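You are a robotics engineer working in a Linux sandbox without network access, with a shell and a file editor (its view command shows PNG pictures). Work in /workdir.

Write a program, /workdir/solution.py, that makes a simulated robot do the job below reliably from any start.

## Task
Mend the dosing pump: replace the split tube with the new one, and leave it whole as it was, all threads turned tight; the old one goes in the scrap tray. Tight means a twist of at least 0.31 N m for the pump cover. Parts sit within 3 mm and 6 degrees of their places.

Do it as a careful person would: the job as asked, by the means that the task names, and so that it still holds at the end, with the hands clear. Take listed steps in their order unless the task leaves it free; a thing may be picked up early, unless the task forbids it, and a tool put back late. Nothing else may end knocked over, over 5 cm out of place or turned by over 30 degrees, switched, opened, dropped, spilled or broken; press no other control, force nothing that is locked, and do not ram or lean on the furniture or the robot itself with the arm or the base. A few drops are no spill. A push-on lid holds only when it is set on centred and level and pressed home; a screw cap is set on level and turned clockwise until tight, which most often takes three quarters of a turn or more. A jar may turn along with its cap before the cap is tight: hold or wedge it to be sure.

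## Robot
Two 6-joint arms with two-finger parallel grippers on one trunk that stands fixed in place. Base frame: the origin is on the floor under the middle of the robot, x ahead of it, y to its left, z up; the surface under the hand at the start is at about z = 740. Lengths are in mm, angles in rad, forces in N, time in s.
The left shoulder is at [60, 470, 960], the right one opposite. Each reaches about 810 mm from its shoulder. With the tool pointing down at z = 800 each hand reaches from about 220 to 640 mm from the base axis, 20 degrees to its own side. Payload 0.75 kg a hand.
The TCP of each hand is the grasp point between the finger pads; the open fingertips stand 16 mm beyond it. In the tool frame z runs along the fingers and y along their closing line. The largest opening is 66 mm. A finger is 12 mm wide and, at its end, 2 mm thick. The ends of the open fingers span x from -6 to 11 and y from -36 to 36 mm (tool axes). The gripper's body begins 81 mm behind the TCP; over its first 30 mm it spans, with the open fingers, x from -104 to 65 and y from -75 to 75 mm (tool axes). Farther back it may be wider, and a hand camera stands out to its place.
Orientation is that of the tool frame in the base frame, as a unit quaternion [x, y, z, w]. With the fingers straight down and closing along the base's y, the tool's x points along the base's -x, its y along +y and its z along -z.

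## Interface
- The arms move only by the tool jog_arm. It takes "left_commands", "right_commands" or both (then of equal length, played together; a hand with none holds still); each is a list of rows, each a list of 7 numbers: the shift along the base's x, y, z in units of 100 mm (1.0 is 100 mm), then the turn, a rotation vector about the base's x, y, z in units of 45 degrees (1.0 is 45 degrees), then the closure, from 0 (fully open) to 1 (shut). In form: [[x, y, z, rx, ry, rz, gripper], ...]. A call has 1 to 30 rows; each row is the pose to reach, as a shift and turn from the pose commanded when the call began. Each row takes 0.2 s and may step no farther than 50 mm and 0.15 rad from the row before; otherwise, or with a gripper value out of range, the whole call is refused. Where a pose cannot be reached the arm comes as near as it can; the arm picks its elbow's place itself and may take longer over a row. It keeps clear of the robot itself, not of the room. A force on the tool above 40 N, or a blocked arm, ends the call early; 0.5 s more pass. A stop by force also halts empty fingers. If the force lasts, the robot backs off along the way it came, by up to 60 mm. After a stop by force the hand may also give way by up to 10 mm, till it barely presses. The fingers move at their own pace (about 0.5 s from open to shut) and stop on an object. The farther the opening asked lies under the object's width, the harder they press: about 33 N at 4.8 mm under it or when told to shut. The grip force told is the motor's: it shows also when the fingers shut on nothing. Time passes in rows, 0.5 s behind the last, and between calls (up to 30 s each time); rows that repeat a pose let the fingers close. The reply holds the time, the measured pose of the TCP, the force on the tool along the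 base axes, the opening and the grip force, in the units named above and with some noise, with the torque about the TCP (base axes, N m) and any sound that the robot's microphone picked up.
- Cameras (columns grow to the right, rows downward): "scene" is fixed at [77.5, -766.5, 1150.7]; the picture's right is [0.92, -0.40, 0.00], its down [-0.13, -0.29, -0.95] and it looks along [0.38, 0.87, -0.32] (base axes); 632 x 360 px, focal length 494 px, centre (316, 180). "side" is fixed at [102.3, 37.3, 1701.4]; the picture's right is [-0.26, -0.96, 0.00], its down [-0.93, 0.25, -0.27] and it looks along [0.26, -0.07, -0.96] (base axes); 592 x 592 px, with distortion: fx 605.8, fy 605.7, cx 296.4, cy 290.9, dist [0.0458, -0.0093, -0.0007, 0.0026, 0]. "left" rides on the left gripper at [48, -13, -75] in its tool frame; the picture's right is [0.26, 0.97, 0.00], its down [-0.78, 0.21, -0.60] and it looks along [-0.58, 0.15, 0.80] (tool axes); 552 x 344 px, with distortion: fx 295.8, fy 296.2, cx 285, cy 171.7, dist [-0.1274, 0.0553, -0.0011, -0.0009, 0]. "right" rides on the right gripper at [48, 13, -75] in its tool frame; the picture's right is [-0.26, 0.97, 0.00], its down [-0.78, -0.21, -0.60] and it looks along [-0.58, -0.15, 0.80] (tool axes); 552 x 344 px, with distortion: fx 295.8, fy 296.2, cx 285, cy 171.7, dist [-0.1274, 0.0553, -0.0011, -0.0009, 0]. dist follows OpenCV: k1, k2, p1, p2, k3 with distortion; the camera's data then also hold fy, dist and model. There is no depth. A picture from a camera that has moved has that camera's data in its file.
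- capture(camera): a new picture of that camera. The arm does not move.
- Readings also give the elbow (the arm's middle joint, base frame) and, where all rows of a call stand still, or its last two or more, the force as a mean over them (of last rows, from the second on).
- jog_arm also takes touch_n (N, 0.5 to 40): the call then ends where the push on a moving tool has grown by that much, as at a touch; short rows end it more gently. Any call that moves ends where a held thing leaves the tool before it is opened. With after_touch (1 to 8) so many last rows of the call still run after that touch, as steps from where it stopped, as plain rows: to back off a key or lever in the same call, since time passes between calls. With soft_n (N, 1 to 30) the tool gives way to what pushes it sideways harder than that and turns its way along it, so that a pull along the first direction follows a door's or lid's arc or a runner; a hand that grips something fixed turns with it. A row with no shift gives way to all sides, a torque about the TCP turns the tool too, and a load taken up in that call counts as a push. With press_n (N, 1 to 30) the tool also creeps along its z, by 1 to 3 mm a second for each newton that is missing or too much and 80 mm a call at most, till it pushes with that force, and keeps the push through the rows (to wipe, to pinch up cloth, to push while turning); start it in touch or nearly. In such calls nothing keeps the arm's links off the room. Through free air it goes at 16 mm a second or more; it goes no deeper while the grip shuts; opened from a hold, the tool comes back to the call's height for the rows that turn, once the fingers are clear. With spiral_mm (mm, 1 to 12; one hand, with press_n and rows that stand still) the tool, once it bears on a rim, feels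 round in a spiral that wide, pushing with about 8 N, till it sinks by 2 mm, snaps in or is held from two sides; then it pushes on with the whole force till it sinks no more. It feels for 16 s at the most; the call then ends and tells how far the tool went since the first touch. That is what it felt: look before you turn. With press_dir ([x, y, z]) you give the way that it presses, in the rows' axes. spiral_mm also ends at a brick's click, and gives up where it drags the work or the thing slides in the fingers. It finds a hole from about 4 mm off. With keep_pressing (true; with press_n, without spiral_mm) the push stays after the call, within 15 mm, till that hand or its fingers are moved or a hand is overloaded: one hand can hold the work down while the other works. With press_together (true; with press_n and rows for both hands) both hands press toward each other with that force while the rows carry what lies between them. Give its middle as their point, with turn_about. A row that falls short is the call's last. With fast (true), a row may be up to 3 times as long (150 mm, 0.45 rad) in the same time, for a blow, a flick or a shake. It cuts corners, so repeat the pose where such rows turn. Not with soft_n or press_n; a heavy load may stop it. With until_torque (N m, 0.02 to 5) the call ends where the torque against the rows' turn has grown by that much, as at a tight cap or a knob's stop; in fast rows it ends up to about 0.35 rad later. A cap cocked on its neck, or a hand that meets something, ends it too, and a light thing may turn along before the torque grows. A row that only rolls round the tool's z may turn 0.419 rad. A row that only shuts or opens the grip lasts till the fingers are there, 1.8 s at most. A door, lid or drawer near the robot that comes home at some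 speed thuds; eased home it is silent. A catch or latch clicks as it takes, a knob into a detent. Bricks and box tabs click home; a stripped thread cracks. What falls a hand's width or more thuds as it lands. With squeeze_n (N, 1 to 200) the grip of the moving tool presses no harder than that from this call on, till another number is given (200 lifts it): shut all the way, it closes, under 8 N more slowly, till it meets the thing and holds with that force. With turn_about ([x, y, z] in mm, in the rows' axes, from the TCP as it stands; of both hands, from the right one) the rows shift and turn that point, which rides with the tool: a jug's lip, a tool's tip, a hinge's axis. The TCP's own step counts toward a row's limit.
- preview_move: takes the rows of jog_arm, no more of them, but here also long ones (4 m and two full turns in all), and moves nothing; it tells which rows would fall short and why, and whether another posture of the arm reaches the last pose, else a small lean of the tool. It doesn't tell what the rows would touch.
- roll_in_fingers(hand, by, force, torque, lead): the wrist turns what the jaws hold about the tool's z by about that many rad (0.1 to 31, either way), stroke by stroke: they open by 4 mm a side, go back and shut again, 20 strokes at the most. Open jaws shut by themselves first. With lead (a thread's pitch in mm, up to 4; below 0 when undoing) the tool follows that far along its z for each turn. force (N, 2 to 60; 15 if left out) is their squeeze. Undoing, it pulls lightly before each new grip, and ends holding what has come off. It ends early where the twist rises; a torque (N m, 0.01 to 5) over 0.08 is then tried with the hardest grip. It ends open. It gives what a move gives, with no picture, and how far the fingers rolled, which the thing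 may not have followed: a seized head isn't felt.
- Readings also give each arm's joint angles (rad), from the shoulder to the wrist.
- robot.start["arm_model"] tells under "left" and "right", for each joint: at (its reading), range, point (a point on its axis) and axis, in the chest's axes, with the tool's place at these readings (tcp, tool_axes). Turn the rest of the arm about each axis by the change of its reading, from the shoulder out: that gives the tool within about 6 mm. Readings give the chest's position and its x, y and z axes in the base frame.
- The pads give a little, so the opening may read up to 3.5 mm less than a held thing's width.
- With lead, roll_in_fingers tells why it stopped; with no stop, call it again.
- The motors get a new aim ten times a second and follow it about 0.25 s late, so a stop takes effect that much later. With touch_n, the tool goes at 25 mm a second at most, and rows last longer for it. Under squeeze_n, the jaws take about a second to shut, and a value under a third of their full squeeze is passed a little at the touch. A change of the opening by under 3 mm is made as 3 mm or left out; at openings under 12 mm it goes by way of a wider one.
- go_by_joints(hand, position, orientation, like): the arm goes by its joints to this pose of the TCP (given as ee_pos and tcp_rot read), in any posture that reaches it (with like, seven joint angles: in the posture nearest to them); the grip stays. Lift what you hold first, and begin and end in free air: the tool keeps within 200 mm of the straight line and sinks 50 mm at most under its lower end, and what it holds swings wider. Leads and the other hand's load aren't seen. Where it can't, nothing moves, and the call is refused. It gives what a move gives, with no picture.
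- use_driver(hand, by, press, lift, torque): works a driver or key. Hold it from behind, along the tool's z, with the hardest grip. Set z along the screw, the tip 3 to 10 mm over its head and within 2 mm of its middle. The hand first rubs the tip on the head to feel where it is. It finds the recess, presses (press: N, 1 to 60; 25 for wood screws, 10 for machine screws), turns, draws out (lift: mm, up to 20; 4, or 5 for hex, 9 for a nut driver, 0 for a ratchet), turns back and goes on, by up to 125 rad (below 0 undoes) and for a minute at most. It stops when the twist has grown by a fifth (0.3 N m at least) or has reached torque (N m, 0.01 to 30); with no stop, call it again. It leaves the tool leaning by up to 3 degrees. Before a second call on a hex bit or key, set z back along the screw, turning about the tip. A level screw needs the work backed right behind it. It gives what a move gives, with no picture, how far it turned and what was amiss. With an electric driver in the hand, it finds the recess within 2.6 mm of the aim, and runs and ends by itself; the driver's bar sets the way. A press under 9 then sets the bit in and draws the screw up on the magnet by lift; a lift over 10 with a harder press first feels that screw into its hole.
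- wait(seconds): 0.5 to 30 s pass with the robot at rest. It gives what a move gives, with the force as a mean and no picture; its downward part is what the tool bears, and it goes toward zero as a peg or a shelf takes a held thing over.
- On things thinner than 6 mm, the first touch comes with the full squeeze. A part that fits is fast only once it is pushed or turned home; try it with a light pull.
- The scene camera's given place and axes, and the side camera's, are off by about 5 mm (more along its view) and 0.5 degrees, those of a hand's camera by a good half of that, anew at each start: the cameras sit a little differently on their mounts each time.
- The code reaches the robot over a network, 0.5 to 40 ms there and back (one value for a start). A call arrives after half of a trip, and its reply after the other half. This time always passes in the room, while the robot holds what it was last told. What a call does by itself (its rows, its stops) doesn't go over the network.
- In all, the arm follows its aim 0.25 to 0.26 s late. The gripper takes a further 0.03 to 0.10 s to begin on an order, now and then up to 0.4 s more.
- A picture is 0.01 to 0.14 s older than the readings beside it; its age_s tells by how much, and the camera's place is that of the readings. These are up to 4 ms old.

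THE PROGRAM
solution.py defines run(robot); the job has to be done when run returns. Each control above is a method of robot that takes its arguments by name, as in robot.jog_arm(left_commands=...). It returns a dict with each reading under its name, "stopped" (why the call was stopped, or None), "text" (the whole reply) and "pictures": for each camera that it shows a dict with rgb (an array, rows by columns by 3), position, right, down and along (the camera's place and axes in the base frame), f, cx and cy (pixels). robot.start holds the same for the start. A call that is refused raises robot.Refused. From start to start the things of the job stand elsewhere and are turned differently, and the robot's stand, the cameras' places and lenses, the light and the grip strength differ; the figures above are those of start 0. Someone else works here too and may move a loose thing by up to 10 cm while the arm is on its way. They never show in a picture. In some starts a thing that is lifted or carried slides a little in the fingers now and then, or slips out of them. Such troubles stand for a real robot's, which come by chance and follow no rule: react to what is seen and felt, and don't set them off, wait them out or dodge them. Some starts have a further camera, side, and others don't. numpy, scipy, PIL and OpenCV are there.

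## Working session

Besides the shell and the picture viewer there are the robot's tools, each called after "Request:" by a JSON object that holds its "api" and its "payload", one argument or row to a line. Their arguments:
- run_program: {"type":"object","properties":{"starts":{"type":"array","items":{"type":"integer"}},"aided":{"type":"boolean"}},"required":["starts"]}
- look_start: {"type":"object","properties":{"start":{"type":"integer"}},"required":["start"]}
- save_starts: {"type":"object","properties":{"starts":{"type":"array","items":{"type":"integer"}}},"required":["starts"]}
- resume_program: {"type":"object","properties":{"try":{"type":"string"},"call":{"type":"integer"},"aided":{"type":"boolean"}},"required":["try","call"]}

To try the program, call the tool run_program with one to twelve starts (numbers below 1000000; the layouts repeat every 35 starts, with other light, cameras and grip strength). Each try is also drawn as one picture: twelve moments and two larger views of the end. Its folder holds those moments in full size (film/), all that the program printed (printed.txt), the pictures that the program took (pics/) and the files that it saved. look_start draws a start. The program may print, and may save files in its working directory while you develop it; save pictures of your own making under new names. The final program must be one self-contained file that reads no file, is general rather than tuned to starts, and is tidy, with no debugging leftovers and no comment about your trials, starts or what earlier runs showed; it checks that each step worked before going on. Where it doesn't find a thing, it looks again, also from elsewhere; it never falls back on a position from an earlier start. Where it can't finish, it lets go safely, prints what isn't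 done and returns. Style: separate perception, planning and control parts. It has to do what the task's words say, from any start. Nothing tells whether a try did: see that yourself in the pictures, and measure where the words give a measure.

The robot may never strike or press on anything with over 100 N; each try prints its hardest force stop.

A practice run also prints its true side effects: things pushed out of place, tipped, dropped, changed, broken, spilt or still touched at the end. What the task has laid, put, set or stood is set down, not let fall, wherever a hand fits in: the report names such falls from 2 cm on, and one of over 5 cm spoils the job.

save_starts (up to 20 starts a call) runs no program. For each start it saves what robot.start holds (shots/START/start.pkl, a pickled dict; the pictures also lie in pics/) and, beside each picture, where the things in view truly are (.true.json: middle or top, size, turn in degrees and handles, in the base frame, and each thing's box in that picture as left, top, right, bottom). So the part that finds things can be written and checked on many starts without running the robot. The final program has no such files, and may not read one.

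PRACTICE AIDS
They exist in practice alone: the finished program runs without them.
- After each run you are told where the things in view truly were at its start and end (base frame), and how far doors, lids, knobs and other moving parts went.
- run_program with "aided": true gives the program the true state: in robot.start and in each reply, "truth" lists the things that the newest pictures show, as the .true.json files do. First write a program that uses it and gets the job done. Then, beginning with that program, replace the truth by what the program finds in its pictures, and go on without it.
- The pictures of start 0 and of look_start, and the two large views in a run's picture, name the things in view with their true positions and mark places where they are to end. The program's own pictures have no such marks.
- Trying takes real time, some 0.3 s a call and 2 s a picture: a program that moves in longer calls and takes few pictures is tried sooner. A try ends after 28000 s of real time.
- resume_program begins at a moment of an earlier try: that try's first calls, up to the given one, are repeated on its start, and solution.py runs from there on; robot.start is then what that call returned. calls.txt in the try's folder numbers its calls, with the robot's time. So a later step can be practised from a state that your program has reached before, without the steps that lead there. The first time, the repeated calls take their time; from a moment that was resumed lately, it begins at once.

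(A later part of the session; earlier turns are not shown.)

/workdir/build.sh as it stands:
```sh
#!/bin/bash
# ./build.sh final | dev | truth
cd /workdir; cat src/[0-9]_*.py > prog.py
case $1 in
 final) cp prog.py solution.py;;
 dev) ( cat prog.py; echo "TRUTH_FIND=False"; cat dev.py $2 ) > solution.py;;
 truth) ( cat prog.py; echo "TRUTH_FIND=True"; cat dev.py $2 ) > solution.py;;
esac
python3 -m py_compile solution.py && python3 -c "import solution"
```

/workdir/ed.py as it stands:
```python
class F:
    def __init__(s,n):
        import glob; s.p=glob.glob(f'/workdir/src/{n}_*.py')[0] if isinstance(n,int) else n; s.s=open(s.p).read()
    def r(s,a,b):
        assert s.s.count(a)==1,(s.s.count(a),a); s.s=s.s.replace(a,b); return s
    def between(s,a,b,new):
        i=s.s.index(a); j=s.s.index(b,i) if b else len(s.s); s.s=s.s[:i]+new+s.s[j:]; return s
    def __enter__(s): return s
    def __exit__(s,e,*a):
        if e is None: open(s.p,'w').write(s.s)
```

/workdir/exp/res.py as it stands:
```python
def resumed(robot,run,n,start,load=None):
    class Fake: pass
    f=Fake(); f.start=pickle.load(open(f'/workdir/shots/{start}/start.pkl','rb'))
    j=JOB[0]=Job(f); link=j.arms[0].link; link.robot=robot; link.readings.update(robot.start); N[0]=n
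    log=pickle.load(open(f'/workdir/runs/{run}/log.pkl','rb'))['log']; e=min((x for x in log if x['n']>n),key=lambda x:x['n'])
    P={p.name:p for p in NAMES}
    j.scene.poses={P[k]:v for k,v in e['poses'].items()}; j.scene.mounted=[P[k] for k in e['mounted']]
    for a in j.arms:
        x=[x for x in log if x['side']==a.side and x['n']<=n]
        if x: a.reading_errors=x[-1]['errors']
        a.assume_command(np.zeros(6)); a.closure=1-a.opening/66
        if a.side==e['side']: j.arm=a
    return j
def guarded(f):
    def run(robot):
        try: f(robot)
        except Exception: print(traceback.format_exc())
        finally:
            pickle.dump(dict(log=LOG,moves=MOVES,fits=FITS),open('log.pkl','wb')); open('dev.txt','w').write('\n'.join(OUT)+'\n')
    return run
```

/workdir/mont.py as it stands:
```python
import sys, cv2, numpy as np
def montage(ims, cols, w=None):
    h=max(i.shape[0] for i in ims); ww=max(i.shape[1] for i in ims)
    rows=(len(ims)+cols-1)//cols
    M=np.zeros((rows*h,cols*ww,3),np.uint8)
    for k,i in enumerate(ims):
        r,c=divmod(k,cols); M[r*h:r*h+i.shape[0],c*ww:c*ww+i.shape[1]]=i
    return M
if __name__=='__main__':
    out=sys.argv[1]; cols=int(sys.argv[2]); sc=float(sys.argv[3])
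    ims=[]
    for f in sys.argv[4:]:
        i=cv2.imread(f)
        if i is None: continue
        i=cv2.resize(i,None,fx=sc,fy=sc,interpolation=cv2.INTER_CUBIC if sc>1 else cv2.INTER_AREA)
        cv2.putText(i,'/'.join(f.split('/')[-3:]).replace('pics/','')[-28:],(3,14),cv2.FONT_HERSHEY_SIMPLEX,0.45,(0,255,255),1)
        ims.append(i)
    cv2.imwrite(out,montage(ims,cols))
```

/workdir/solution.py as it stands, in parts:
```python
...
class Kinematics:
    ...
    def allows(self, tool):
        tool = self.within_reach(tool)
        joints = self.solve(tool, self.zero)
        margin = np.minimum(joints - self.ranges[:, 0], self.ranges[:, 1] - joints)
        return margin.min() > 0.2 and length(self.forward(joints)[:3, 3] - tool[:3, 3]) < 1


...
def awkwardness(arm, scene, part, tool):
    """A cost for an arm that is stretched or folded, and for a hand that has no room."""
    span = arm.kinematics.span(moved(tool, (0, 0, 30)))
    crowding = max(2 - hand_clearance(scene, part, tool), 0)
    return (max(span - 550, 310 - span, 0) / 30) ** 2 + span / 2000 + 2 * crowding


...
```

```bash
cd /workdir && cat > /tmp/e.py <<'E'
from ed import F
with F(3) as f:
    f.r('''        options.append((awkwardness(arm, scene, part, tool) + extent / 30 + 50 * (not arm.kinematics.allows(tool)), target))
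''','''        cost = awkwardness(arm, scene, part, tool) + extent / 30 + 50 * (not arm.kinematics.allows(tool))
        options.append((cost, target))
''')
E
PYTHONPATH=. python3 /tmp/e.py; ./build.sh final; python3 -m pyflakes solution.py 2>&1 | head; wc solution.py; grep -n "print(" solution.py
```

```text
python3.13: No module named pyflakes
 1684  9266 78803 solution.py
1641:                print(f"Setback: {setback}.")
1647:                    print(f"Setback: {further}.")
1659:            print(f"Done: {steps.pop(0)[0]}.")
1661:            print(f"Not done: {name}.")
```

Request:
{"api": "run_program", "payload": {
  "starts": [140,141,142,143,144,145,146,147,148,149,150,151]
}}

```text
start 140: the program ran to its end; ended at 454 s after 279 calls; force stops 0; side effects: none; picture: runs/046_start140/film.png
truly, at the start (base frame, mm): dosing pump middle [355.0, -15.0, 789.0], turned -91.0 degrees; new tube middle [329.0, 113.0, 760.0], turned -88.0 degrees; pump rotor middle [370.0, -15.0, 825.0], turned -91.0 degrees; pump cover middle [370.0, -15.0, 849.0], turned -91.0 degrees; split tube middle [342.0, -14.0, 822.0], turned -91.0 degrees; scrap tray top [397.0, -193.0, 749.0], turned -88.0 degrees; scrap tray middle [397.0, -193.0, 760.0], turned -88.0 degrees; service tray middle [402.0, -45.0, 748.0], turned -88.0 degrees; pump leaflet middle [710.0, -104.0, 873.0], turned -96.0 degrees; blue coupling middle [361.0, -491.0, 748.0], turned 0.0 degrees; red coupling middle [447.0, -481.0, 748.0], turned 0.0 degrees
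truly, at the end (base frame, mm): dosing pump middle [355.0, -15.0, 789.0], turned -91.0 degrees; new tube middle [343.0, -16.0, 822.0], turned -90.0 degrees; pump rotor middle [503.0, -431.0, 760.0], turned -72.0 degrees; pump cover middle [306.0, -359.0, 763.0], turned 1.0 degrees; split tube middle [398.0, -196.0, 764.0], turned -89.0 degrees; scrap tray top [398.0, -193.0, 749.0], turned -88.0 degrees; blue coupling middle [361.0, -491.0, 748.0], turned 0.0 degrees; scrap tray middle [398.0, -193.0, 760.0], turned -88.0 degrees; red coupling middle [447.0, -481.0, 748.0], turned 0.0 degrees; detergent pack middle [565.0, -504.0, 822.0], turned -90.0 degrees; red coupling middle [318.0, -601.0, 748.0], turned 0.0 degrees; black plug middle [275.0, -633.0, 748.0], turned -180.0 degrees; rinse aid pack middle [565.0, -605.0, 822.0], turned -90.0 degrees; service tray middle [402.0, -45.0, 748.0], turned -88.0 degrees; blue coupling middle [404.0, -651.0, 748.0], turned 0.0 degrees
Done: find the parts.
Done: take the cover off.
Done: take the rotor out.
Done: put the split tube in the scrap tray.
Done: fit the new tube.
Setback: the rotor slipped out of the fingers.
Setback: the rotor is not where it was.
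Setback: the rotor is not where it was.
Setback: the rotor is not where it was.
Not done: fit the rotor.
Not done: screw the cover on tight.

start 141: the program ran to its end; ended at 261 s after 148 calls; force stops 0; side effects: none; picture: runs/046_start141/film.png
truly, at the start (base frame, mm): dosing pump middle [433.0, -14.0, 789.0], turned -95.0 degrees; new tube middle [373.0, 136.0, 760.0], turned -90.0 degrees; pump rotor middle [448.0, -15.0, 825.0], turned -95.0 degrees; pump cover middle [448.0, -15.0, 849.0], turned -95.0 degrees; split tube middle [420.0, -13.0, 822.0], turned -95.0 degrees; scrap tray top [429.0, -172.0, 749.0], turned -90.0 degrees; service tray middle [440.0, -24.0, 748.0], turned -90.0 degrees; scrap tray middle [429.0, -172.0, 760.0], turned -90.0 degrees; pump leaflet middle [757.0, 44.0, 873.0], turned -105.0 degrees; blue coupling middle [411.0, -441.0, 748.0], turned 0.0 degrees
truly, at the end (base frame, mm): dosing pump middle [424.0, 5.0, 789.0], turned -110.0 degrees; new tube middle [373.0, 137.0, 760.0], turned -90.0 degrees; pump rotor middle [343.0, 272.0, 759.0], turned 97.0 degrees; pump cover middle [352.0, -352.0, 763.0], turned -1.0 degrees; split tube middle [370.0, 274.0, 756.0], turned 94.0 degrees; scrap tray top [430.0, -171.0, 749.0], turned -90.0 degrees; blue coupling middle [411.0, -441.0, 748.0], turned 0.0 degrees; red coupling middle [497.0, -431.0, 748.0], turned 0.0 degrees; red coupling middle [368.0, -551.0, 748.0], turned 0.0 degrees; scrap tray middle [430.0, -171.0, 760.0], turned -90.0 degrees; black plug middle [325.0, -583.0, 748.0], turned -180.0 degrees; detergent pack middle [615.0, -454.0, 822.0], turned -90.0 degrees; rinse aid pack middle [615.0, -555.0, 822.0], turned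 -90.0 degrees; blue hose middle [412.0, -675.0, 744.0]
Done: find the parts.
Done: take the cover off.
Setback: the rotor slipped out of the fingers.
Done: take the rotor out.
Setback: no hand can move the split tube.
Setback: no hand can move the split tube.
Setback: no hand can move the split tube.
Setback: no hand can move the split tube.
Not done: put the split tube in the scrap tray.
Not done: fit the new tube.
Not done: fit the rotor.
Not done: screw the cover on tight.

start 142: the program ran to its end; ended at 449 s after 311 calls; force stops 0; side effects: none; picture: runs/046_start142/film.png
truly, at the start (base frame, mm): dosing pump middle [437.0, 28.0, 789.0], turned -74.0 degrees; new tube middle [453.0, 175.0, 760.0], turned -102.0 degrees; pump rotor middle [452.0, 32.0, 825.0], turned -74.0 degrees; pump cover middle [452.0, 32.0, 849.0], turned -74.0 degrees; split tube middle [425.0, 25.0, 822.0], turned -74.0 degrees; scrap tray top [428.0, -126.0, 749.0], turned -91.0 degrees; scrap tray middle [428.0, -126.0, 760.0], turned -91.0 degrees; service tray middle [441.0, 22.0, 748.0], turned -91.0 degrees; blue coupling middle [411.0, -441.0, 748.0], turned 0.0 degrees; red coupling middle [497.0, -431.0, 748.0], turned 0.0 degrees
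truly, at the end (base frame, mm): dosing pump middle [438.0, 27.0, 789.0], turned -74.0 degrees; new tube middle [427.0, 24.0, 822.0], turned -73.0 degrees; pump rotor middle [453.0, 32.0, 825.0], turned -72.0 degrees; pump cover middle [453.0, 32.0, 850.0], turned -73.0 degrees; split tube middle [426.0, -128.0, 764.0], turned -91.0 degrees; scrap tray top [429.0, -126.0, 749.0], turned -91.0 degrees; blue coupling middle [411.0, -441.0, 748.0], turned 0.0 degrees; red coupling middle [368.0, -551.0, 748.0], turned 0.0 degrees; red coupling middle [497.0, -431.0, 748.0], turned 0.0 degrees; black plug middle [325.0, -583.0, 748.0], turned 180.0 degrees; scrap tray middle [429.0, -126.0, 760.0], turned -91.0 degrees; detergent pack middle [614.0, -454.0, 822.0], turned -90.0 degrees; blue coupling middle [454.0, -601.0, 748.0], turned 0.0 degrees; rinse aid pack middle [614.0, -555.0, 822.0], turned -90.0 degrees; blue hose middle [412.0, -675.0, 744.0]
Done: find the parts.
Done: take the cover off.
Done: take the rotor out.
Done: put the split tube in the scrap tray.
Done: fit the new tube.
Done: fit the rotor.
Done: screw the cover on tight.

start 143: the program ran to its end; ended at 506 s after 350 calls; force stops 0; side effects: none; picture: runs/046_start143/film.png
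truly, at the start (base frame, mm): dosing pump middle [413.0, 15.0, 789.0], turned -96.0 degrees; new tube middle [371.0, 143.0, 760.0], turned -88.0 degrees; pump rotor middle [428.0, 14.0, 825.0], turned -96.0 degrees; pump cover middle [428.0, 14.0, 849.0], turned -96.0 degrees; split tube middle [401.0, 17.0, 822.0], turned -96.0 degrees; scrap tray top [438.0, -163.0, 749.0], turned -88.0 degrees; scrap tray middle [438.0, -163.0, 760.0], turned -88.0 degrees; service tray middle [443.0, -15.0, 748.0], turned -88.0 degrees; blue coupling middle [411.0, -441.0, 748.0], turned 0.0 degrees; red coupling middle [497.0, -431.0, 748.0], turned 0.0 degrees; detergent pack middle [614.0, -454.0, 822.0], turned -90.0 degrees; pump leaflet middle [757.0, -63.0, 873.0], turned -83.0 degrees
truly, at the end (base frame, mm): dosing pump middle [415.0, 13.0, 789.0], turned -96.0 degrees; new tube middle [405.0, 14.0, 822.0], turned -97.0 degrees; pump rotor middle [430.0, 11.0, 825.0], turned -95.0 degrees; pump cover middle [430.0, 11.0, 850.0], turned -92.0 degrees; split tube middle [440.0, -164.0, 764.0], turned -88.0 degrees; scrap tray top [439.0, -165.0, 749.0], turned -88.0 degrees; blue coupling middle [411.0, -441.0, 748.0], turned 0.0 degrees; red coupling middle [497.0, -431.0, 748.0], turned 0.0 degrees; red coupling middle [368.0, -551.0, 748.0], turned 0.0 degrees; scrap tray middle [439.0, -165.0, 760.0], turned -88.0 degrees; black plug middle [325.0, -583.0, 748.0], turned 180.0 degrees; detergent pack middle [614.0, -454.0, 822.0], turned -90.0 degrees; rinse aid pack middle [614.0, -555.0, 822.0], turned -90.0 degrees
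Done: find the parts.
Done: take the cover off.
Done: take the rotor out.
Done: put the split tube in the scrap tray.
Done: fit the new tube.
Done: fit the rotor.
Done: screw the cover on tight.

start 144: the program ran to its end; ended at 440 s after 299 calls; force stops 0; side effects: none; picture: runs/046_start144/film.png
truly, at the start (base frame, mm): dosing pump middle [456.0, 81.0, 789.0], turned -91.0 degrees; new tube middle [407.0, 224.0, 760.0], turned -93.0 degrees; pump rotor middle [471.0, 81.0, 825.0], turned -91.0 degrees; pump cover middle [471.0, 81.0, 849.0], turned -91.0 degrees; split tube middle [444.0, 82.0, 822.0], turned -91.0 degrees; scrap tray top [446.0, -87.0, 749.0], turned -93.0 degrees; scrap tray middle [446.0, -87.0, 760.0], turned -93.0 degrees; service tray middle [465.0, 61.0, 748.0], turned -93.0 degrees
truly, at the end (base frame, mm): dosing pump middle [457.0, 81.0, 789.0], turned -91.0 degrees; new tube middle [447.0, 80.0, 822.0], turned -91.0 degrees; pump rotor middle [472.0, 80.0, 825.0], turned -89.0 degrees; pump cover middle [472.0, 80.0, 850.0], turned -85.0 degrees; split tube middle [444.0, -89.0, 764.0], turned -93.0 degrees; scrap tray top [447.0, -87.0, 749.0], turned -93.0 degrees; blue coupling middle [411.0, -391.0, 748.0], turned 0.0 degrees; red coupling middle [368.0, -501.0, 748.0], turned 0.0 degrees; black plug middle [325.0, -533.0, 748.0], turned 180.0 degrees; red coupling middle [497.0, -381.0, 748.0], turned 0.0 degrees; detergent pack middle [614.0, -404.0, 822.0], turned -90.0 degrees; blue coupling middle [454.0, -551.0, 748.0], turned 0.0 degrees; scrap tray middle [447.0, -87.0, 760.0], turned -93.0 degrees; rinse aid pack middle [614.0, -505.0, 822.0], turned -90.0 degrees; blue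 hose middle [412.0, -625.0, 744.0]; red hose middle [497.0, -615.0, 744.0]
Done: find the parts.
Done: take the cover off.
Done: take the rotor out.
Done: put the split tube in the scrap tray.
Done: fit the new tube.
Done: fit the rotor.
Done: screw the cover on tight.

start 145: the program ran to its end; ended at 478 s after 320 calls; force stops 0; side effects: none; picture: runs/046_start145/film.png
truly, at the start (base frame, mm): dosing pump middle [358.0, 94.0, 789.0], turned -82.0 degrees; new tube middle [350.0, 243.0, 760.0], turned -95.0 degrees; pump rotor middle [373.0, 96.0, 825.0], turned -82.0 degrees; pump cover middle [373.0, 96.0, 849.0], turned -82.0 degrees; split tube middle [346.0, 92.0, 822.0], turned -82.0 degrees; scrap tray top [382.0, -69.0, 749.0], turned -95.0 degrees; scrap tray middle [382.0, -69.0, 760.0], turned -95.0 degrees; service tray middle [404.0, 78.0, 748.0], turned -95.0 degrees; blue coupling middle [361.0, -341.0, 748.0], turned 0.0 degrees; red coupling middle [447.0, -331.0, 748.0], turned 0.0 degrees; detergent pack middle [564.0, -355.0, 822.0], turned -90.0 degrees; pump leaflet middle [717.0, 116.0, 873.0], turned -85.0 degrees; red coupling middle [318.0, -451.0, 748.0], turned 0.0 degrees
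truly, at the end (base frame, mm): dosing pump middle [359.0, 92.0, 789.0], turned -82.0 degrees; new tube middle [349.0, 91.0, 822.0], turned -82.0 degrees; pump rotor middle [374.0, 94.0, 825.0], turned -82.0 degrees; pump cover middle [374.0, 94.0, 850.0], turned -77.0 degrees; split tube middle [384.0, -67.0, 764.0], turned -94.0 degrees; scrap tray top [383.0, -70.0, 749.0], turned -95.0 degrees; blue coupling middle [361.0, -341.0, 748.0], turned 0.0 degrees; red coupling middle [318.0, -451.0, 748.0], turned 0.0 degrees; black plug middle [275.0, -483.0, 748.0], turned 180.0 degrees; red coupling middle [447.0, -331.0, 748.0], turned 0.0 degrees; detergent pack middle [564.0, -355.0, 822.0], turned -90.0 degrees; blue coupling middle [404.0, -501.0, 748.0], turned 0.0 degrees; rinse aid pack middle [564.0, -456.0, 822.0], turned -90.0 degrees; blue hose middle [362.0, -575.0, 744.0]; red hose middle [447.0, -565.0, 744.0]; scrap tray middle [383.0, -70.0, 760.0], turned -95.0 degrees
Done: find the parts.
Done: take the cover off.
Done: take the rotor out.
Done: put the split tube in the scrap tray.
Done: fit the new tube.
Done: fit the rotor.
Done: screw the cover on tight.

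start 146: the program ran to its end; ended at 491 s after 336 calls; force stops 0; side effects: none; picture: runs/046_start146/film.png
truly, at the start (base frame, mm): dosing pump middle [411.0, -16.0, 789.0], turned -107.0 degrees; new tube middle [399.0, 119.0, 760.0], turned -93.0 degrees; pump rotor middle [425.0, -20.0, 825.0], turned -107.0 degrees; pump cover middle [425.0, -20.0, 849.0], turned -107.0 degrees; split tube middle [399.0, -12.0, 822.0], turned -107.0 degrees; scrap tray top [438.0, -192.0, 749.0], turned -93.0 degrees; scrap tray middle [438.0, -192.0, 760.0], turned -93.0 degrees; service tray middle [456.0, -45.0, 748.0], turned -93.0 degrees; blue coupling middle [411.0, -441.0, 748.0], turned 0.0 degrees; red coupling middle [497.0, -431.0, 748.0], turned 0.0 degrees
truly, at the end (base frame, mm): dosing pump middle [413.0, -16.0, 789.0], turned -106.0 degrees; new tube middle [403.0, -13.0, 822.0], turned -107.0 degrees; pump rotor middle [427.0, -21.0, 825.0], turned -107.0 degrees; pump cover middle [427.0, -21.0, 850.0], turned -107.0 degrees; split tube middle [439.0, -193.0, 764.0], turned -94.0 degrees; scrap tray top [438.0, -191.0, 749.0], turned -93.0 degrees; blue coupling middle [411.0, -441.0, 748.0], turned 0.0 degrees; scrap tray middle [438.0, -191.0, 760.0], turned -93.0 degrees; red coupling middle [497.0, -431.0, 748.0], turned 0.0 degrees; red coupling middle [368.0, -551.0, 748.0], turned 0.0 degrees; black plug middle [325.0, -583.0, 748.0], turned 180.0 degrees; detergent pack middle [614.0, -454.0, 822.0], turned -90.0 degrees; blue coupling middle [454.0, -601.0, 748.0], turned 0.0 degrees; rinse aid pack middle [614.0, -555.0, 822.0], turned -90.0 degrees; service tray middle [457.0, -44.0, 748.0], turned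 -93.0 degrees
Done: find the parts.
Done: take the cover off.
Done: take the rotor out.
Done: put the split tube in the scrap tray.
Done: fit the new tube.
Done: fit the rotor.
Done: screw the cover on tight.

start 147: the program ran to its end; ended at 423 s after 286 calls; force stops 0; side effects: none; picture: runs/046_start147/film.png
truly, at the start (base frame, mm): dosing pump middle [373.0, 54.0, 789.0], turned -99.0 degrees; new tube middle [480.0, 198.0, 760.0], turned -107.0 degrees; pump rotor middle [388.0, 51.0, 825.0], turned -99.0 degrees; pump cover middle [388.0, 51.0, 849.0], turned -99.0 degrees; split tube middle [361.0, 55.0, 822.0], turned -99.0 degrees; scrap tray top [393.0, -107.0, 749.0], turned -93.0 degrees; scrap tray middle [393.0, -107.0, 760.0], turned -93.0 degrees; service tray middle [410.0, 41.0, 748.0], turned -93.0 degrees; blue coupling middle [361.0, -341.0, 748.0], turned 0.0 degrees; red coupling middle [447.0, -331.0, 748.0], turned 0.0 degrees; detergent pack middle [564.0, -355.0, 822.0], turned -90.0 degrees; pump leaflet middle [721.0, 48.0, 873.0], turned -95.0 degrees
truly, at the end (base frame, mm): dosing pump middle [373.0, 52.0, 789.0], turned -99.0 degrees; new tube middle [363.0, 54.0, 822.0], turned -99.0 degrees; pump rotor middle [388.0, 50.0, 825.0], turned -97.0 degrees; pump cover middle [388.0, 50.0, 850.0], turned -93.0 degrees; split tube middle [392.0, -109.0, 764.0], turned -93.0 degrees; scrap tray top [394.0, -107.0, 749.0], turned -93.0 degrees; blue coupling middle [361.0, -341.0, 748.0], turned 0.0 degrees; red coupling middle [318.0, -451.0, 748.0], turned 0.0 degrees; black plug middle [275.0, -483.0, 748.0], turned 180.0 degrees; red coupling middle [447.0, -331.0, 748.0], turned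 0.0 degrees; blue coupling middle [404.0, -501.0, 748.0], turned 0.0 degrees; detergent pack middle [564.0, -355.0, 822.0], turned -90.0 degrees; rinse aid pack middle [564.0, -456.0, 822.0], turned -90.0 degrees; blue hose middle [362.0, -575.0, 744.0]; scrap tray middle [394.0, -107.0, 760.0], turned -93.0 degrees; red hose middle [447.0, -565.0, 744.0]
Done: find the parts.
Done: take the cover off.
Done: take the rotor out.
Done: put the split tube in the scrap tray.
Done: fit the new tube.
Done: fit the rotor.
Done: screw the cover on tight.

start 148: the program ran to its end; ended at 519 s after 370 calls; force stops 0; side effects: none; picture: runs/046_start148/film.png
truly, at the start (base frame, mm): dosing pump middle [453.0, 47.0, 789.0], turned -85.0 degrees; new tube middle [346.0, 170.0, 760.0], turned -90.0 degrees; pump rotor middle [468.0, 48.0, 825.0], turned -85.0 degrees; pump cover middle [468.0, 48.0, 849.0], turned -85.0 degrees; split tube middle [440.0, 46.0, 822.0], turned -85.0 degrees; scrap tray top [403.0, -138.0, 749.0], turned -90.0 degrees; service tray middle [413.0, 10.0, 748.0], turned -90.0 degrees; scrap tray middle [403.0, -138.0, 760.0], turned -90.0 degrees; blue coupling middle [361.0, -391.0, 748.0], turned 0.0 degrees
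truly, at the end (base frame, mm): dosing pump middle [456.0, 51.0, 789.0], turned -81.0 degrees; new tube middle [445.0, 50.0, 822.0], turned -81.0 degrees; pump rotor middle [470.0, 54.0, 825.0], turned -81.0 degrees; pump cover middle [470.0, 54.0, 850.0], turned -97.0 degrees; split tube middle [406.0, -142.0, 764.0], turned -90.0 degrees; scrap tray top [404.0, -139.0, 749.0], turned -90.0 degrees; blue coupling middle [361.0, -391.0, 748.0], turned 0.0 degrees; red coupling middle [318.0, -501.0, 748.0], turned 0.0 degrees; red coupling middle [447.0, -381.0, 748.0], turned 0.0 degrees; black plug middle [275.0, -533.0, 748.0], turned -180.0 degrees; detergent pack middle [565.0, -404.0, 822.0], turned -90.0 degrees; blue coupling middle [404.0, -551.0, 748.0], turned 0.0 degrees; scrap tray middle [404.0, -139.0, 760.0], turned -90.0 degrees; rinse aid pack middle [565.0, -505.0, 822.0], turned -90.0 degrees; blue hose middle [362.0, -625.0, 744.0]; red hose middle [447.0, -615.0, 744.0]
Done: find the parts.
Done: take the cover off.
Done: take the rotor out.
Done: put the split tube in the scrap tray.
Done: fit the new tube.
Done: fit the rotor.
Setback: the cover does not sit in its place.
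Done: screw the cover on tight.

start 149: the program ran to its end; ended at 488 s after 342 calls; force stops 0; side effects: none; picture: runs/046_start149/film.png
truly, at the start (base frame, mm): dosing pump middle [409.0, 59.0, 789.0], turned -87.0 degrees; new tube middle [377.0, 191.0, 760.0], turned -88.0 degrees; pump rotor middle [424.0, 60.0, 825.0], turned -87.0 degrees; pump cover middle [424.0, 60.0, 849.0], turned -87.0 degrees; split tube middle [397.0, 59.0, 822.0], turned -87.0 degrees; scrap tray top [448.0, -115.0, 749.0], turned -88.0 degrees; scrap tray middle [448.0, -115.0, 760.0], turned -88.0 degrees; service tray middle [451.0, 34.0, 748.0], turned -88.0 degrees; blue coupling middle [411.0, -341.0, 748.0], turned 0.0 degrees; red coupling middle [497.0, -331.0, 748.0], turned 0.0 degrees; detergent pack middle [614.0, -355.0, 822.0], turned -90.0 degrees; red coupling middle [368.0, -451.0, 748.0], turned 0.0 degrees
truly, at the end (base frame, mm): dosing pump middle [410.0, 58.0, 789.0], turned -87.0 degrees; new tube middle [400.0, 58.0, 822.0], turned -87.0 degrees; pump rotor middle [425.0, 59.0, 825.0], turned -86.0 degrees; pump cover middle [425.0, 59.0, 850.0], turned -81.0 degrees; split tube middle [445.0, -117.0, 764.0], turned -88.0 degrees; scrap tray top [449.0, -116.0, 749.0], turned -87.0 degrees; blue coupling middle [411.0, -341.0, 748.0], turned 0.0 degrees; red coupling middle [368.0, -451.0, 748.0], turned 0.0 degrees; black plug middle [325.0, -483.0, 748.0], turned 180.0 degrees; red coupling middle [497.0, -331.0, 748.0], turned 0.0 degrees; blue coupling middle [454.0, -501.0, 748.0], turned 0.0 degrees; detergent pack middle [614.0, -355.0, 822.0], turned -90.0 degrees; blue hose middle [412.0, -575.0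, 744.0]; rinse aid pack middle [614.0, -456.0, 822.0], turned -90.0 degrees; scrap tray middle [449.0, -116.0, 760.0], turned -87.0 degrees; red hose middle [497.0, -565.0, 744.0]
Done: find the parts.
Done: take the cover off.
Done: take the rotor out.
Done: put the split tube in the scrap tray.
Done: fit the new tube.
Done: fit the rotor.
Done: screw the cover on tight.

start 150: the program ran to its end; ended at 495 s after 353 calls; force stops 0; side effects: none; picture: runs/046_start150/film.png
truly, at the start (base frame, mm): dosing pump middle [429.0, 49.0, 789.0], turned -90.0 degrees; new tube middle [347.0, 204.0, 760.0], turned -89.0 degrees; pump rotor middle [444.0, 49.0, 825.0], turned -90.0 degrees; pump cover middle [444.0, 49.0, 849.0], turned -90.0 degrees; split tube middle [416.0, 50.0, 822.0], turned -90.0 degrees; scrap tray top [411.0, -103.0, 749.0], turned -89.0 degrees; scrap tray middle [411.0, -103.0, 760.0], turned -89.0 degrees; service tray middle [417.0, 46.0, 748.0], turned -89.0 degrees; blue coupling middle [361.0, -391.0, 748.0], turned 0.0 degrees; red coupling middle [447.0, -381.0, 748.0], turned 0.0 degrees; pump leaflet middle [715.0, 43.0, 873.0], turned -81.0 degrees; detergent pack middle [564.0, -404.0, 822.0], turned -90.0 degrees
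truly, at the end (base frame, mm): dosing pump middle [431.0, 51.0, 789.0], turned -88.0 degrees; new tube middle [421.0, 50.0, 822.0], turned -88.0 degrees; pump rotor middle [446.0, 51.0, 825.0], turned -92.0 degrees; pump cover middle [446.0, 51.0, 850.0], turned -100.0 degrees; split tube middle [412.0, -106.0, 764.0], turned -89.0 degrees; scrap tray top [411.0, -103.0, 749.0], turned -89.0 degrees; blue coupling middle [361.0, -391.0, 748.0], turned 0.0 degrees; red coupling middle [447.0, -381.0, 748.0], turned 0.0 degrees; red coupling middle [318.0, -501.0, 748.0], turned 0.0 degrees; detergent pack middle [564.0, -404.0, 822.0], turned -90.0 degrees; black plug middle [275.0, -533.0, 748.0], turned 180.0 degrees; blue coupling middle [404.0, -551.0, 748.0], turned 0.0 degrees; rinse aid pack middle [564.0, -505.0, 822.0], turned -90.0 degrees; scrap tray middle [411.0, -103.0, 760.0], turned -89.0 degrees; blue hose middle [362.0, -625.0, 744.0]; red hose middle [447.0, -615.0, 744.0]
Done: find the parts.
Done: take the cover off.
Done: take the rotor out.
Done: put the split tube in the scrap tray.
Done: fit the new tube.
Done: fit the rotor.
Done: screw the cover on tight.

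start 151: the program ran to its end; ended at 579 s after 419 calls; force stops 0; side effects: none; picture: runs/046_start151/film.png
truly, at the start (base frame, mm): dosing pump middle [351.0, 2.0, 789.0], turned -86.0 degrees; new tube middle [324.0, 123.0, 760.0], turned -88.0 degrees; pump rotor middle [366.0, 4.0, 825.0], turned -86.0 degrees; pump cover middle [366.0, 4.0, 849.0], turned -86.0 degrees; split tube middle [339.0, 2.0, 822.0], turned -86.0 degrees; scrap tray top [391.0, -183.0, 749.0], turned -88.0 degrees; scrap tray middle [391.0, -183.0, 760.0], turned -88.0 degrees; service tray middle [396.0, -35.0, 748.0], turned -88.0 degrees; blue coupling middle [361.0, -391.0, 748.0], turned 0.0 degrees; red coupling middle [447.0, -381.0, 748.0], turned 0.0 degrees; detergent pack middle [564.0, -404.0, 822.0], turned -90.0 degrees; pump leaflet middle [716.0, 111.0, 873.0], turned -103.0 degrees
truly, at the end (base frame, mm): dosing pump middle [353.0, 2.0, 789.0], turned -85.0 degrees; new tube middle [343.0, 2.0, 822.0], turned -86.0 degrees; pump rotor middle [368.0, 3.0, 825.0], turned -86.0 degrees; pump cover middle [368.0, 3.0, 850.0], turned -81.0 degrees; split tube middle [394.0, -186.0, 764.0], turned -89.0 degrees; scrap tray top [393.0, -184.0, 749.0], turned -88.0 degrees; blue coupling middle [361.0, -391.0, 748.0], turned 0.0 degrees; red coupling middle [447.0, -381.0, 748.0], turned 0.0 degrees; red coupling middle [318.0, -501.0, 748.0], turned 0.0 degrees; scrap tray middle [393.0, -184.0, 760.0], turned -88.0 degrees; detergent pack middle [564.0, -404.0, 822.0], turned -90.0 degrees; black plug middle [275.0, -533.0, 748.0], turned 180.0 degrees; blue coupling middle [404.0, -551.0, 748.0], turned 0.0 degrees; rinse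 aid pack middle [564.0, -505.0, 822.0], turned -90.0 degrees; blue hose middle [362.0, -625.0, 744.0]; red hose middle [447.0, -615.0, 744.0]
Done: find the parts.
Done: take the cover off.
Done: take the rotor out.
Done: put the split tube in the scrap tray.
Done: fit the new tube.
Done: fit the rotor.
Done: screw the cover on tight.
```

View /workdir/runs/046_start140/film.png

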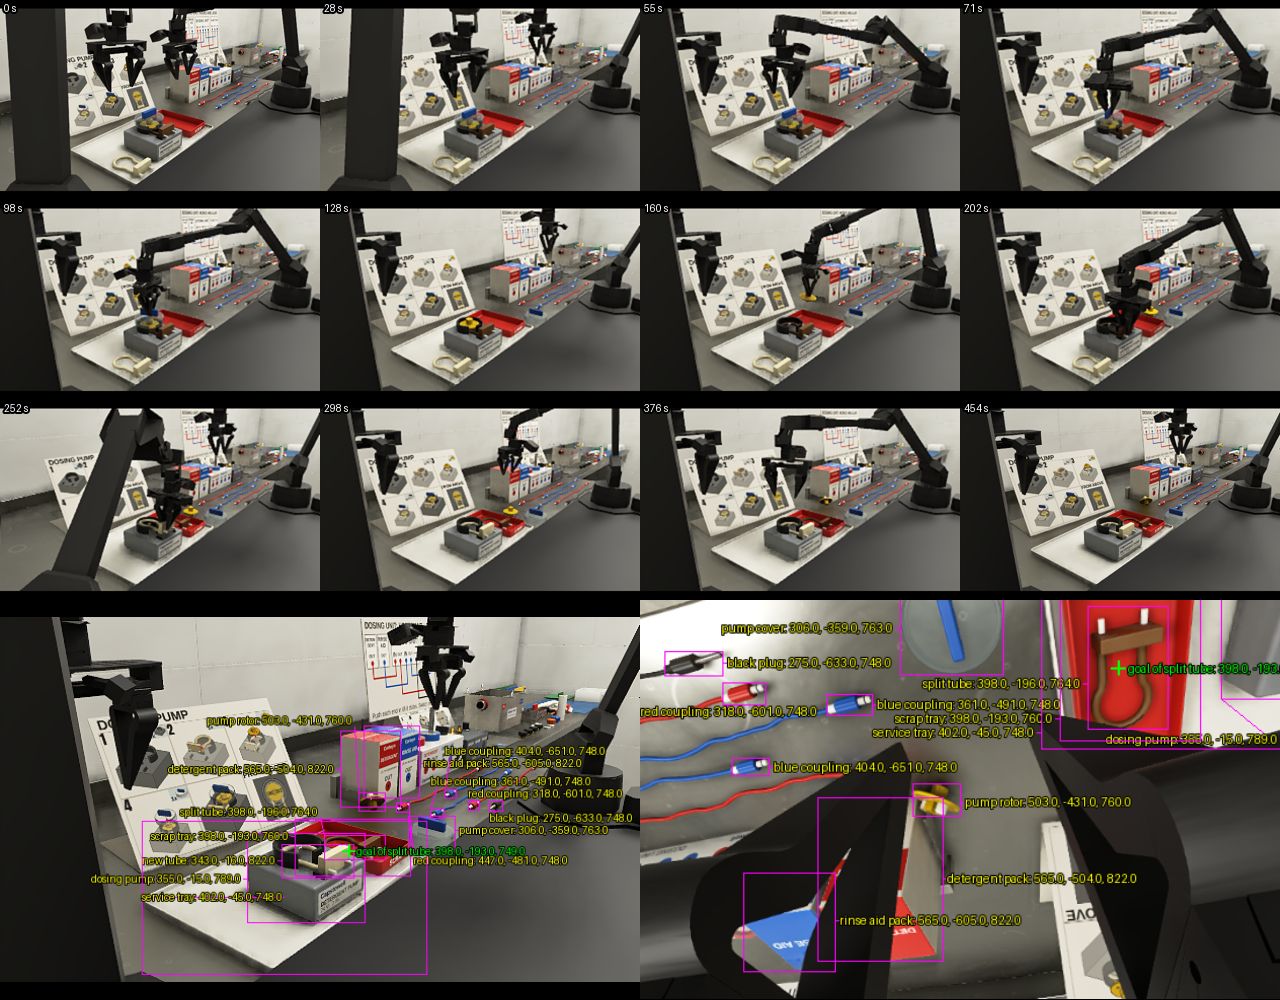

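```bash
cd /workdir; cmp prog.py solution.py && cp solution.py final_v1.py; for s in 140 141; do ls runs/046_start$s; ls runs/046_start$s/pics | grep -v json | tail -22 | tr '\n' ' '; echo; done; cat tools.py
```

```text
calls.txt
film
film.png
pics
printed.txt
solution.py
210_left.png 212_left.png 214_left.png 219_left.png 225_right.png 231_right.png 236_right.png 249_right.png 255_right.png 259_right.png 263_right.png 267_right.png 274_right.png 280_right.png 285_right.png 293_right.png 299_right.png 302_right.png 305_right.png 308_right.png 311_right.png 315_right.png 
calls.txt
film
film.png
pics
printed.txt
solution.py
029_right.png 032_right.png 051_right.png 055_right.png 066_right.png 074_right.png 087_right.png 089_right.png 093_right.png 099_right.png 117_left.png 119_left.png 124_left.png 129_left.png 131_left.png 135_left.png 144_left.png 156_right.png 159_right.png 163_right.png 168_left.png 174_right.png 
import pickle,sys,glob,os,cv2,numpy as np
from prog import *
from mont import montage
np.set_printoptions(suppress=True,precision=2,linewidth=200)
PARTS={p.name:p for p in (PACK,PUMP,SCRAP_TRAY,OLD_TUBE,NEW_TUBE,ROTOR,COVER)}
NAMES={PUMP:'dosing pump',SCRAP_TRAY:'scrap tray',OLD_TUBE:'split tube',NEW_TUBE:'new tube',ROTOR:'pump rotor',COVER:'pump cover'}
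def true_pose(part,T):
    t=T.get(NAMES[part])
    if not t: return None
    dz,dy={PUMP:(18,15),SCRAP_TRAY:(-15,0),OLD_TUBE:(-15,27.1),NEW_TUBE:(-15,27.1),ROTOR:(-18,0),COVER:(-42.5,0)}[part]
    return upright(np.add(t['centre'],(0,0,dz)),np.radians(t['yaw']))@pose((0,dy,0))
def say(m):
    l,y=lean_and_yaw(m); return '(%.1f %.1f %.1f|%.1f %.1f %.1f)'%(*m[:3,3],*np.degrees([l[0],l[1],y]))
class Run:
    def __init__(s,name):
        s.dir=glob.glob(f'runs/{name}')[0]; d=pickle.load(open(s.dir+'/log.pkl','rb')); s.log={e['n']:e for e in d['log']}; s.fits=d['fits']; s.moves=d['moves']; s.name=s.dir[5:]
        s.files=dict(zip(s.log,sorted((f for f in glob.glob(s.dir+'/pics/*.png') if '/000_' not in f),key=lambda f:int(os.path.basename(f).split('_')[0]))))
    def picture(s,n):
        e=s.log[n]; rgb=cv2.imread(s.files[n])[...,::-1]; tool=inverse(e['mount'])
        p=Picture(dict(e['data'],rgb=rgb),e['camera'],placed_fingers(BLADES,tool,e['opening'])+placed_fingers(KNUCKLES,tool,e['opening'])); p.n=n; p.rgb=rgb; p.e=e
        return p
    def scene(s,n,after=True):
        e=s.log[n]; sc=Scene(); sc.poses={PARTS[k]:v for k,v in e['poses'].items()}; sc.mounted=[PARTS[k] for k in e['mounted']]
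        if after:
            for f in s.fits:
                if f[0]==n and f[5][2]>0.3: sc.put(PARTS[f[1]],f[5][0])
        return sc
def draw(p,poses,s=1.5,crop=None,label='',gamma=0.75):
    rgb=p.shades@np.linalg.inv(OPPONENT).T
    im=cv2.resize(np.clip((np.clip(rgb,0,2)*0.85)**gamma*255,0,255).astype(np.uint8)[...,::-1],None,fx=s,fy=s,interpolation=cv2.INTER_CUBIC)
    bodies=[(k.shape,inverse(p.camera)@m) for k,m in poses.items()]
    for b in bodies:
        o=visible_outline(p,[b],[q for q in bodies if q is not b]+p.fingers)
        for q in (p.pixels(flat(o.points))+0.5)*s-0.5: cv2.circle(im,tuple(int(v) for v in np.round(q*16)),14,(0,255,0),-1,cv2.LINE_AA,4)
    if crop: x,y,w,h=[int(v*s) for v in crop]; im=im[y:y+h,x:x+w].copy()
    cv2.putText(im,label,(3,14),cv2.FONT_HERSHEY_SIMPLEX,0.5,(0,255,255),1)
    return im
if __name__=='__main__':
    # tools.py cols scale [crop=x,y,w,h] run:n,n,n ...
    cols=int(sys.argv[1]); sc=float(sys.argv[2]); ims=[]; crop=None; raw=False
    for a in sys.argv[3:]:
        if a.startswith('crop='): crop=[int(v) for v in a[5:].split(',')]; continue
        if a=='raw': raw=not raw; continue
        name,ns=a.split(':'); r=Run(name)
        for n in map(int,ns.split(',')): ims.append(draw(r.picture(n),{} if raw else r.scene(n).poses,sc,crop,f'{r.name}:{n}'))
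    cv2.imwrite('v/a.png',montage(ims,cols))
```

```bash
cd /workdir && cat > mm.py <<'E'
import sys,cv2
from mont import montage
cols=int(sys.argv[1]); s=float(sys.argv[2]); d=sys.argv[3]; import glob
ims=[]
for n in sys.argv[4:]:
    f=glob.glob(f'runs/{d}/pics/{int(n):03d}_*.png')[0]; im=cv2.resize(cv2.imread(f),None,fx=s,fy=s,interpolation=cv2.INTER_CUBIC)
    cv2.putText(im,n,(3,14),cv2.FONT_HERSHEY_SIMPLEX,0.5,(0,255,255),1); ims.append(im)
cv2.imwrite('v/a.png',montage(ims,cols))
E
python3 mm.py 3 0.85 046_start140 231 236 249 255 259 263 267 274 280 285 311 315; cp v/a.png v/b.png; python3 mm.py 3 0.85 046_start141 87 89 93 99 117 119 124 129 131 135 144 168; ls runs/046_start141/pics | grep png | tr '\n' ' '
```

```text
000_left.png 000_right.png 000_scene.png 000_side.png 004_left.png 006_left.png 010_right.png 012_right.png 015_right.png 019_left.png 022_right.png 025_right.png 029_right.png 032_right.png 051_right.png 055_right.png 066_right.png 074_right.png 087_right.png 089_right.png 093_right.png 099_right.png 117_left.png 119_left.png 124_left.png 129_left.png 131_left.png 135_left.png 144_left.png 156_right.png 159_right.png 163_right.png 168_left.png 174_right.png 
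```

View /workdir/v/b.png

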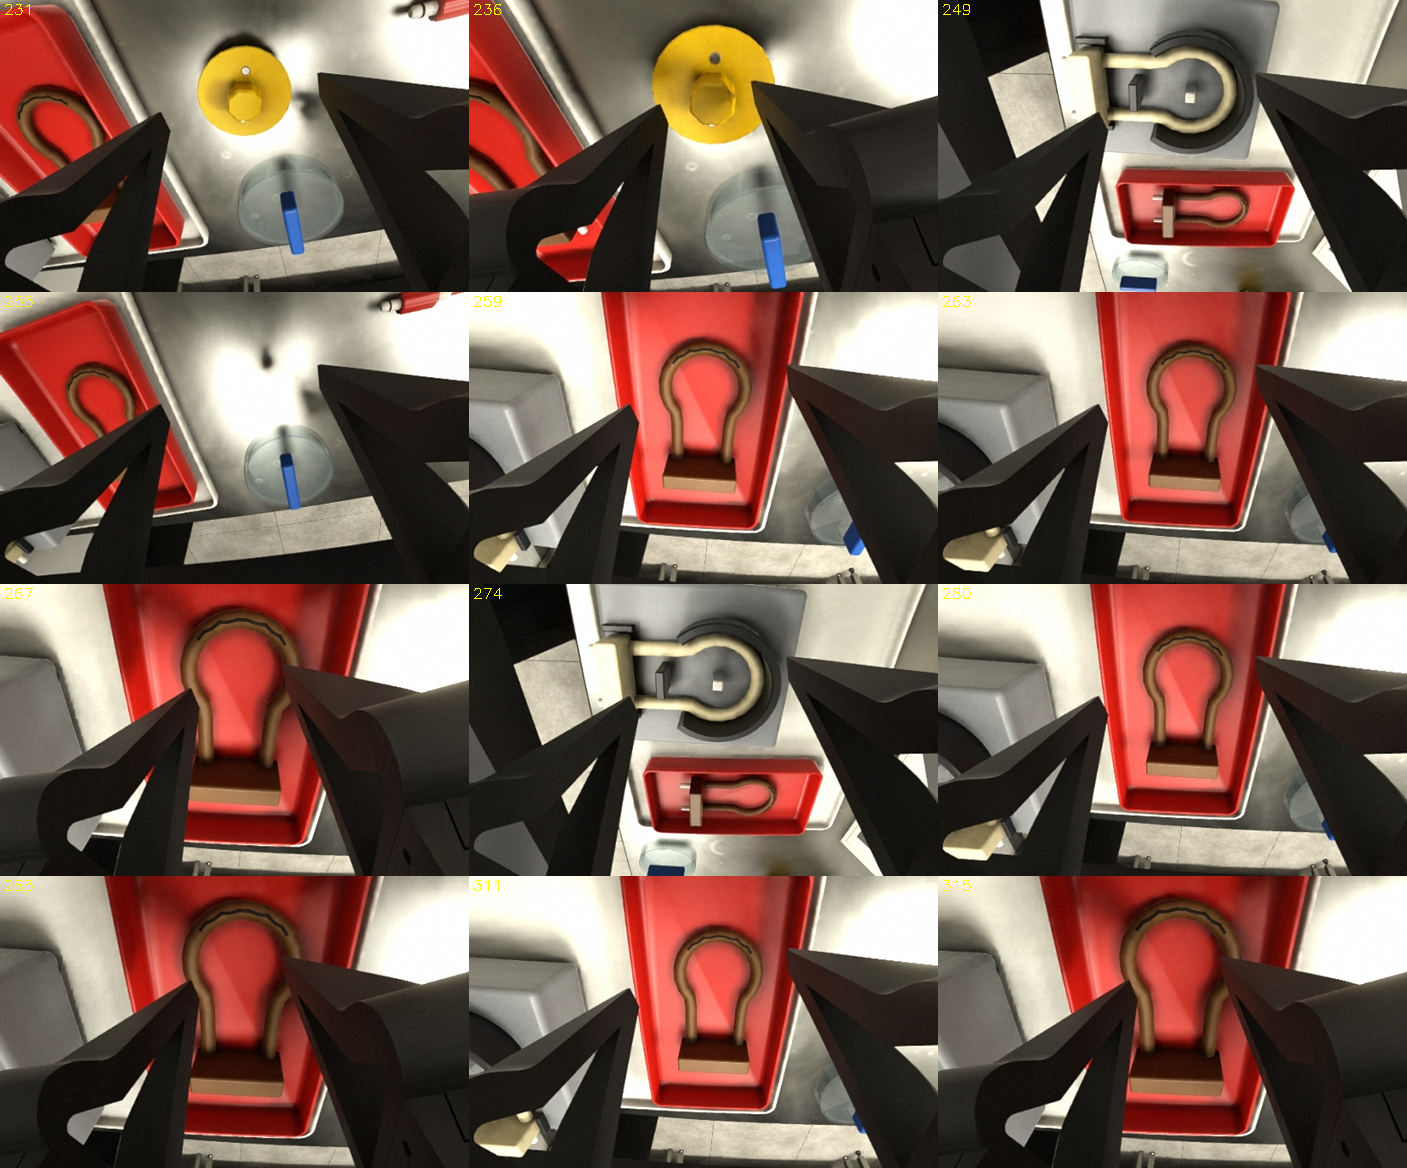

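View /workdir/v/a.png

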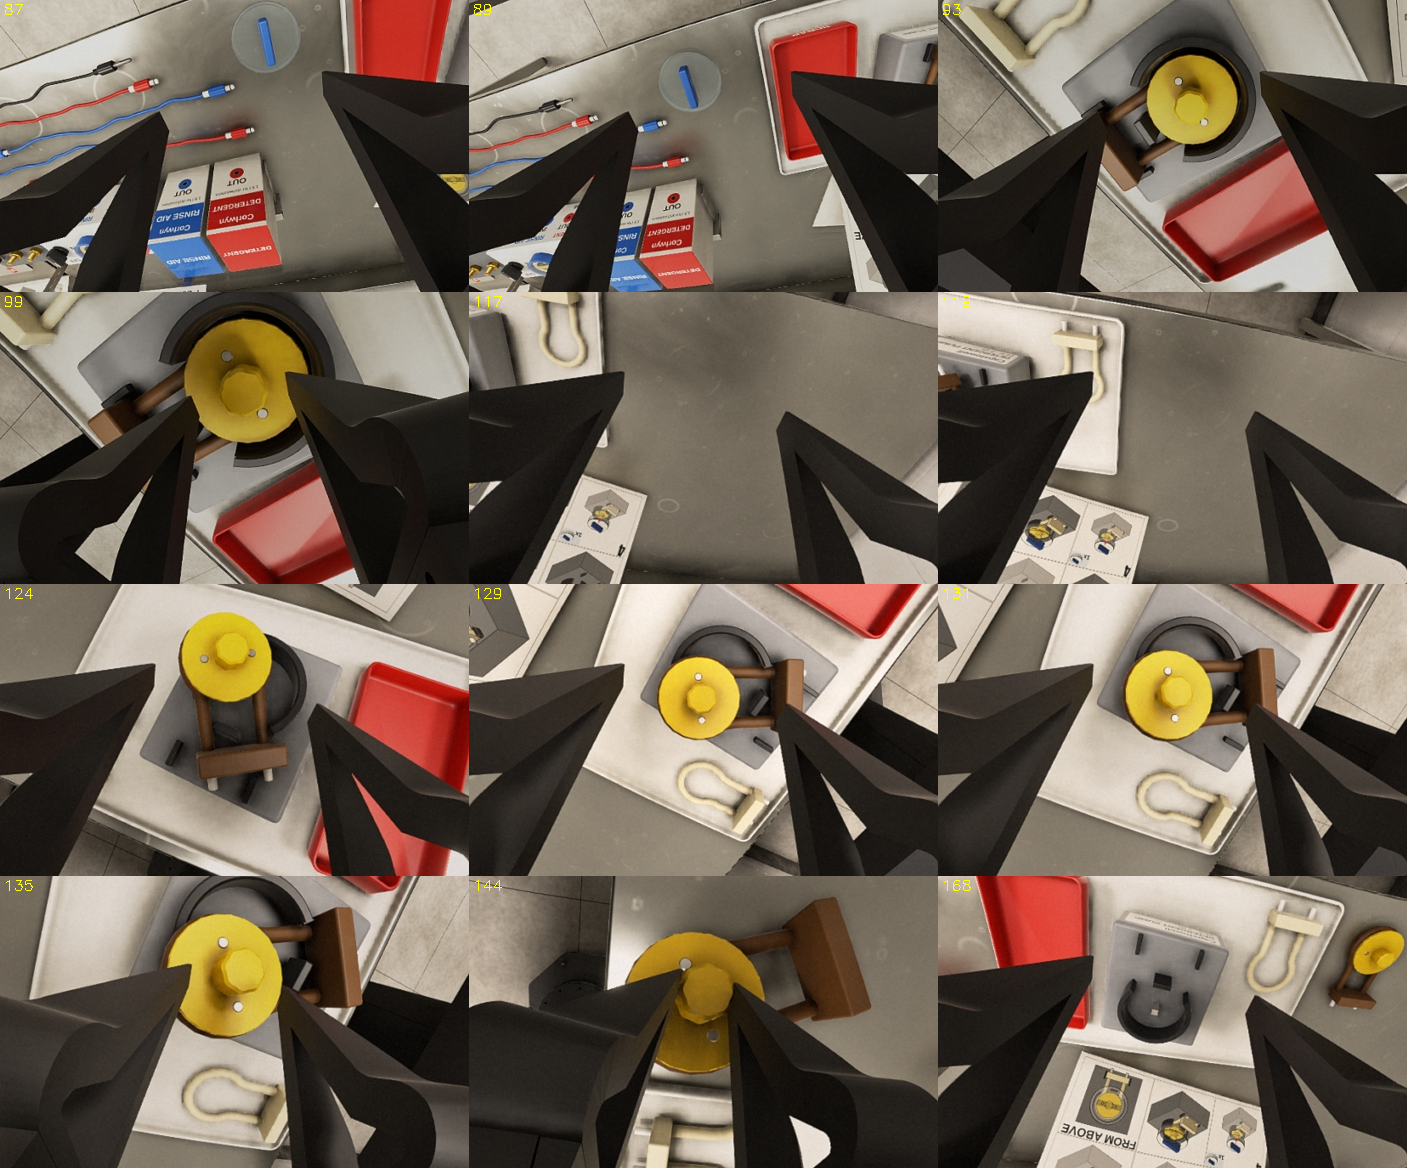

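```bash
cd /workdir && ./build.sh dev; grep -l "slipped" runs/0[34]*/printed.txt | while read f; do echo "$(dirname $f | cut -c6-) $(grep -h 'Setback\|Not done' $f | sed 's/Setback: the //; s/ out of the fingers//' | tr '\n' ' ' | cut -c1-150)"; done
```

```text
031_start12     raise Setback(f"the {name} slipped") <run_path>.rotor slipped 
036_start14 rotor slipped. 
036_start8 cover is not where it was. cover slipped. 
037_start22 rotor slipped. pump is not where it was. pump is not where it was. pump is not where it was. 
037_start34 cover slipped. 
038_start25 rotor is not where it was. cover slipped. 
038_start57 rotor slipped. 
039_start70 cover slipped. pump is not where it was. cover is not on the pump. 
039_start85 cover slipped. fingers missed the cover. fingers missed the cover. fingers missed the cover. Not done: screw the cover on tight. 
040_start14 rotor slipped. 
040_start34 cover slipped. 
041_start116 cover slipped. 
041_start121 cover slipped. 
046_start140 rotor slipped. rotor is not where it was. rotor is not where it was. rotor is not where it was. Not done: fit the rotor. Not done: screw the cover on 
046_start141 rotor slipped. Setback: no hand can move the split tube. Setback: no hand can move the split tube. Setback: no hand can move the split tube. Setback: 
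```

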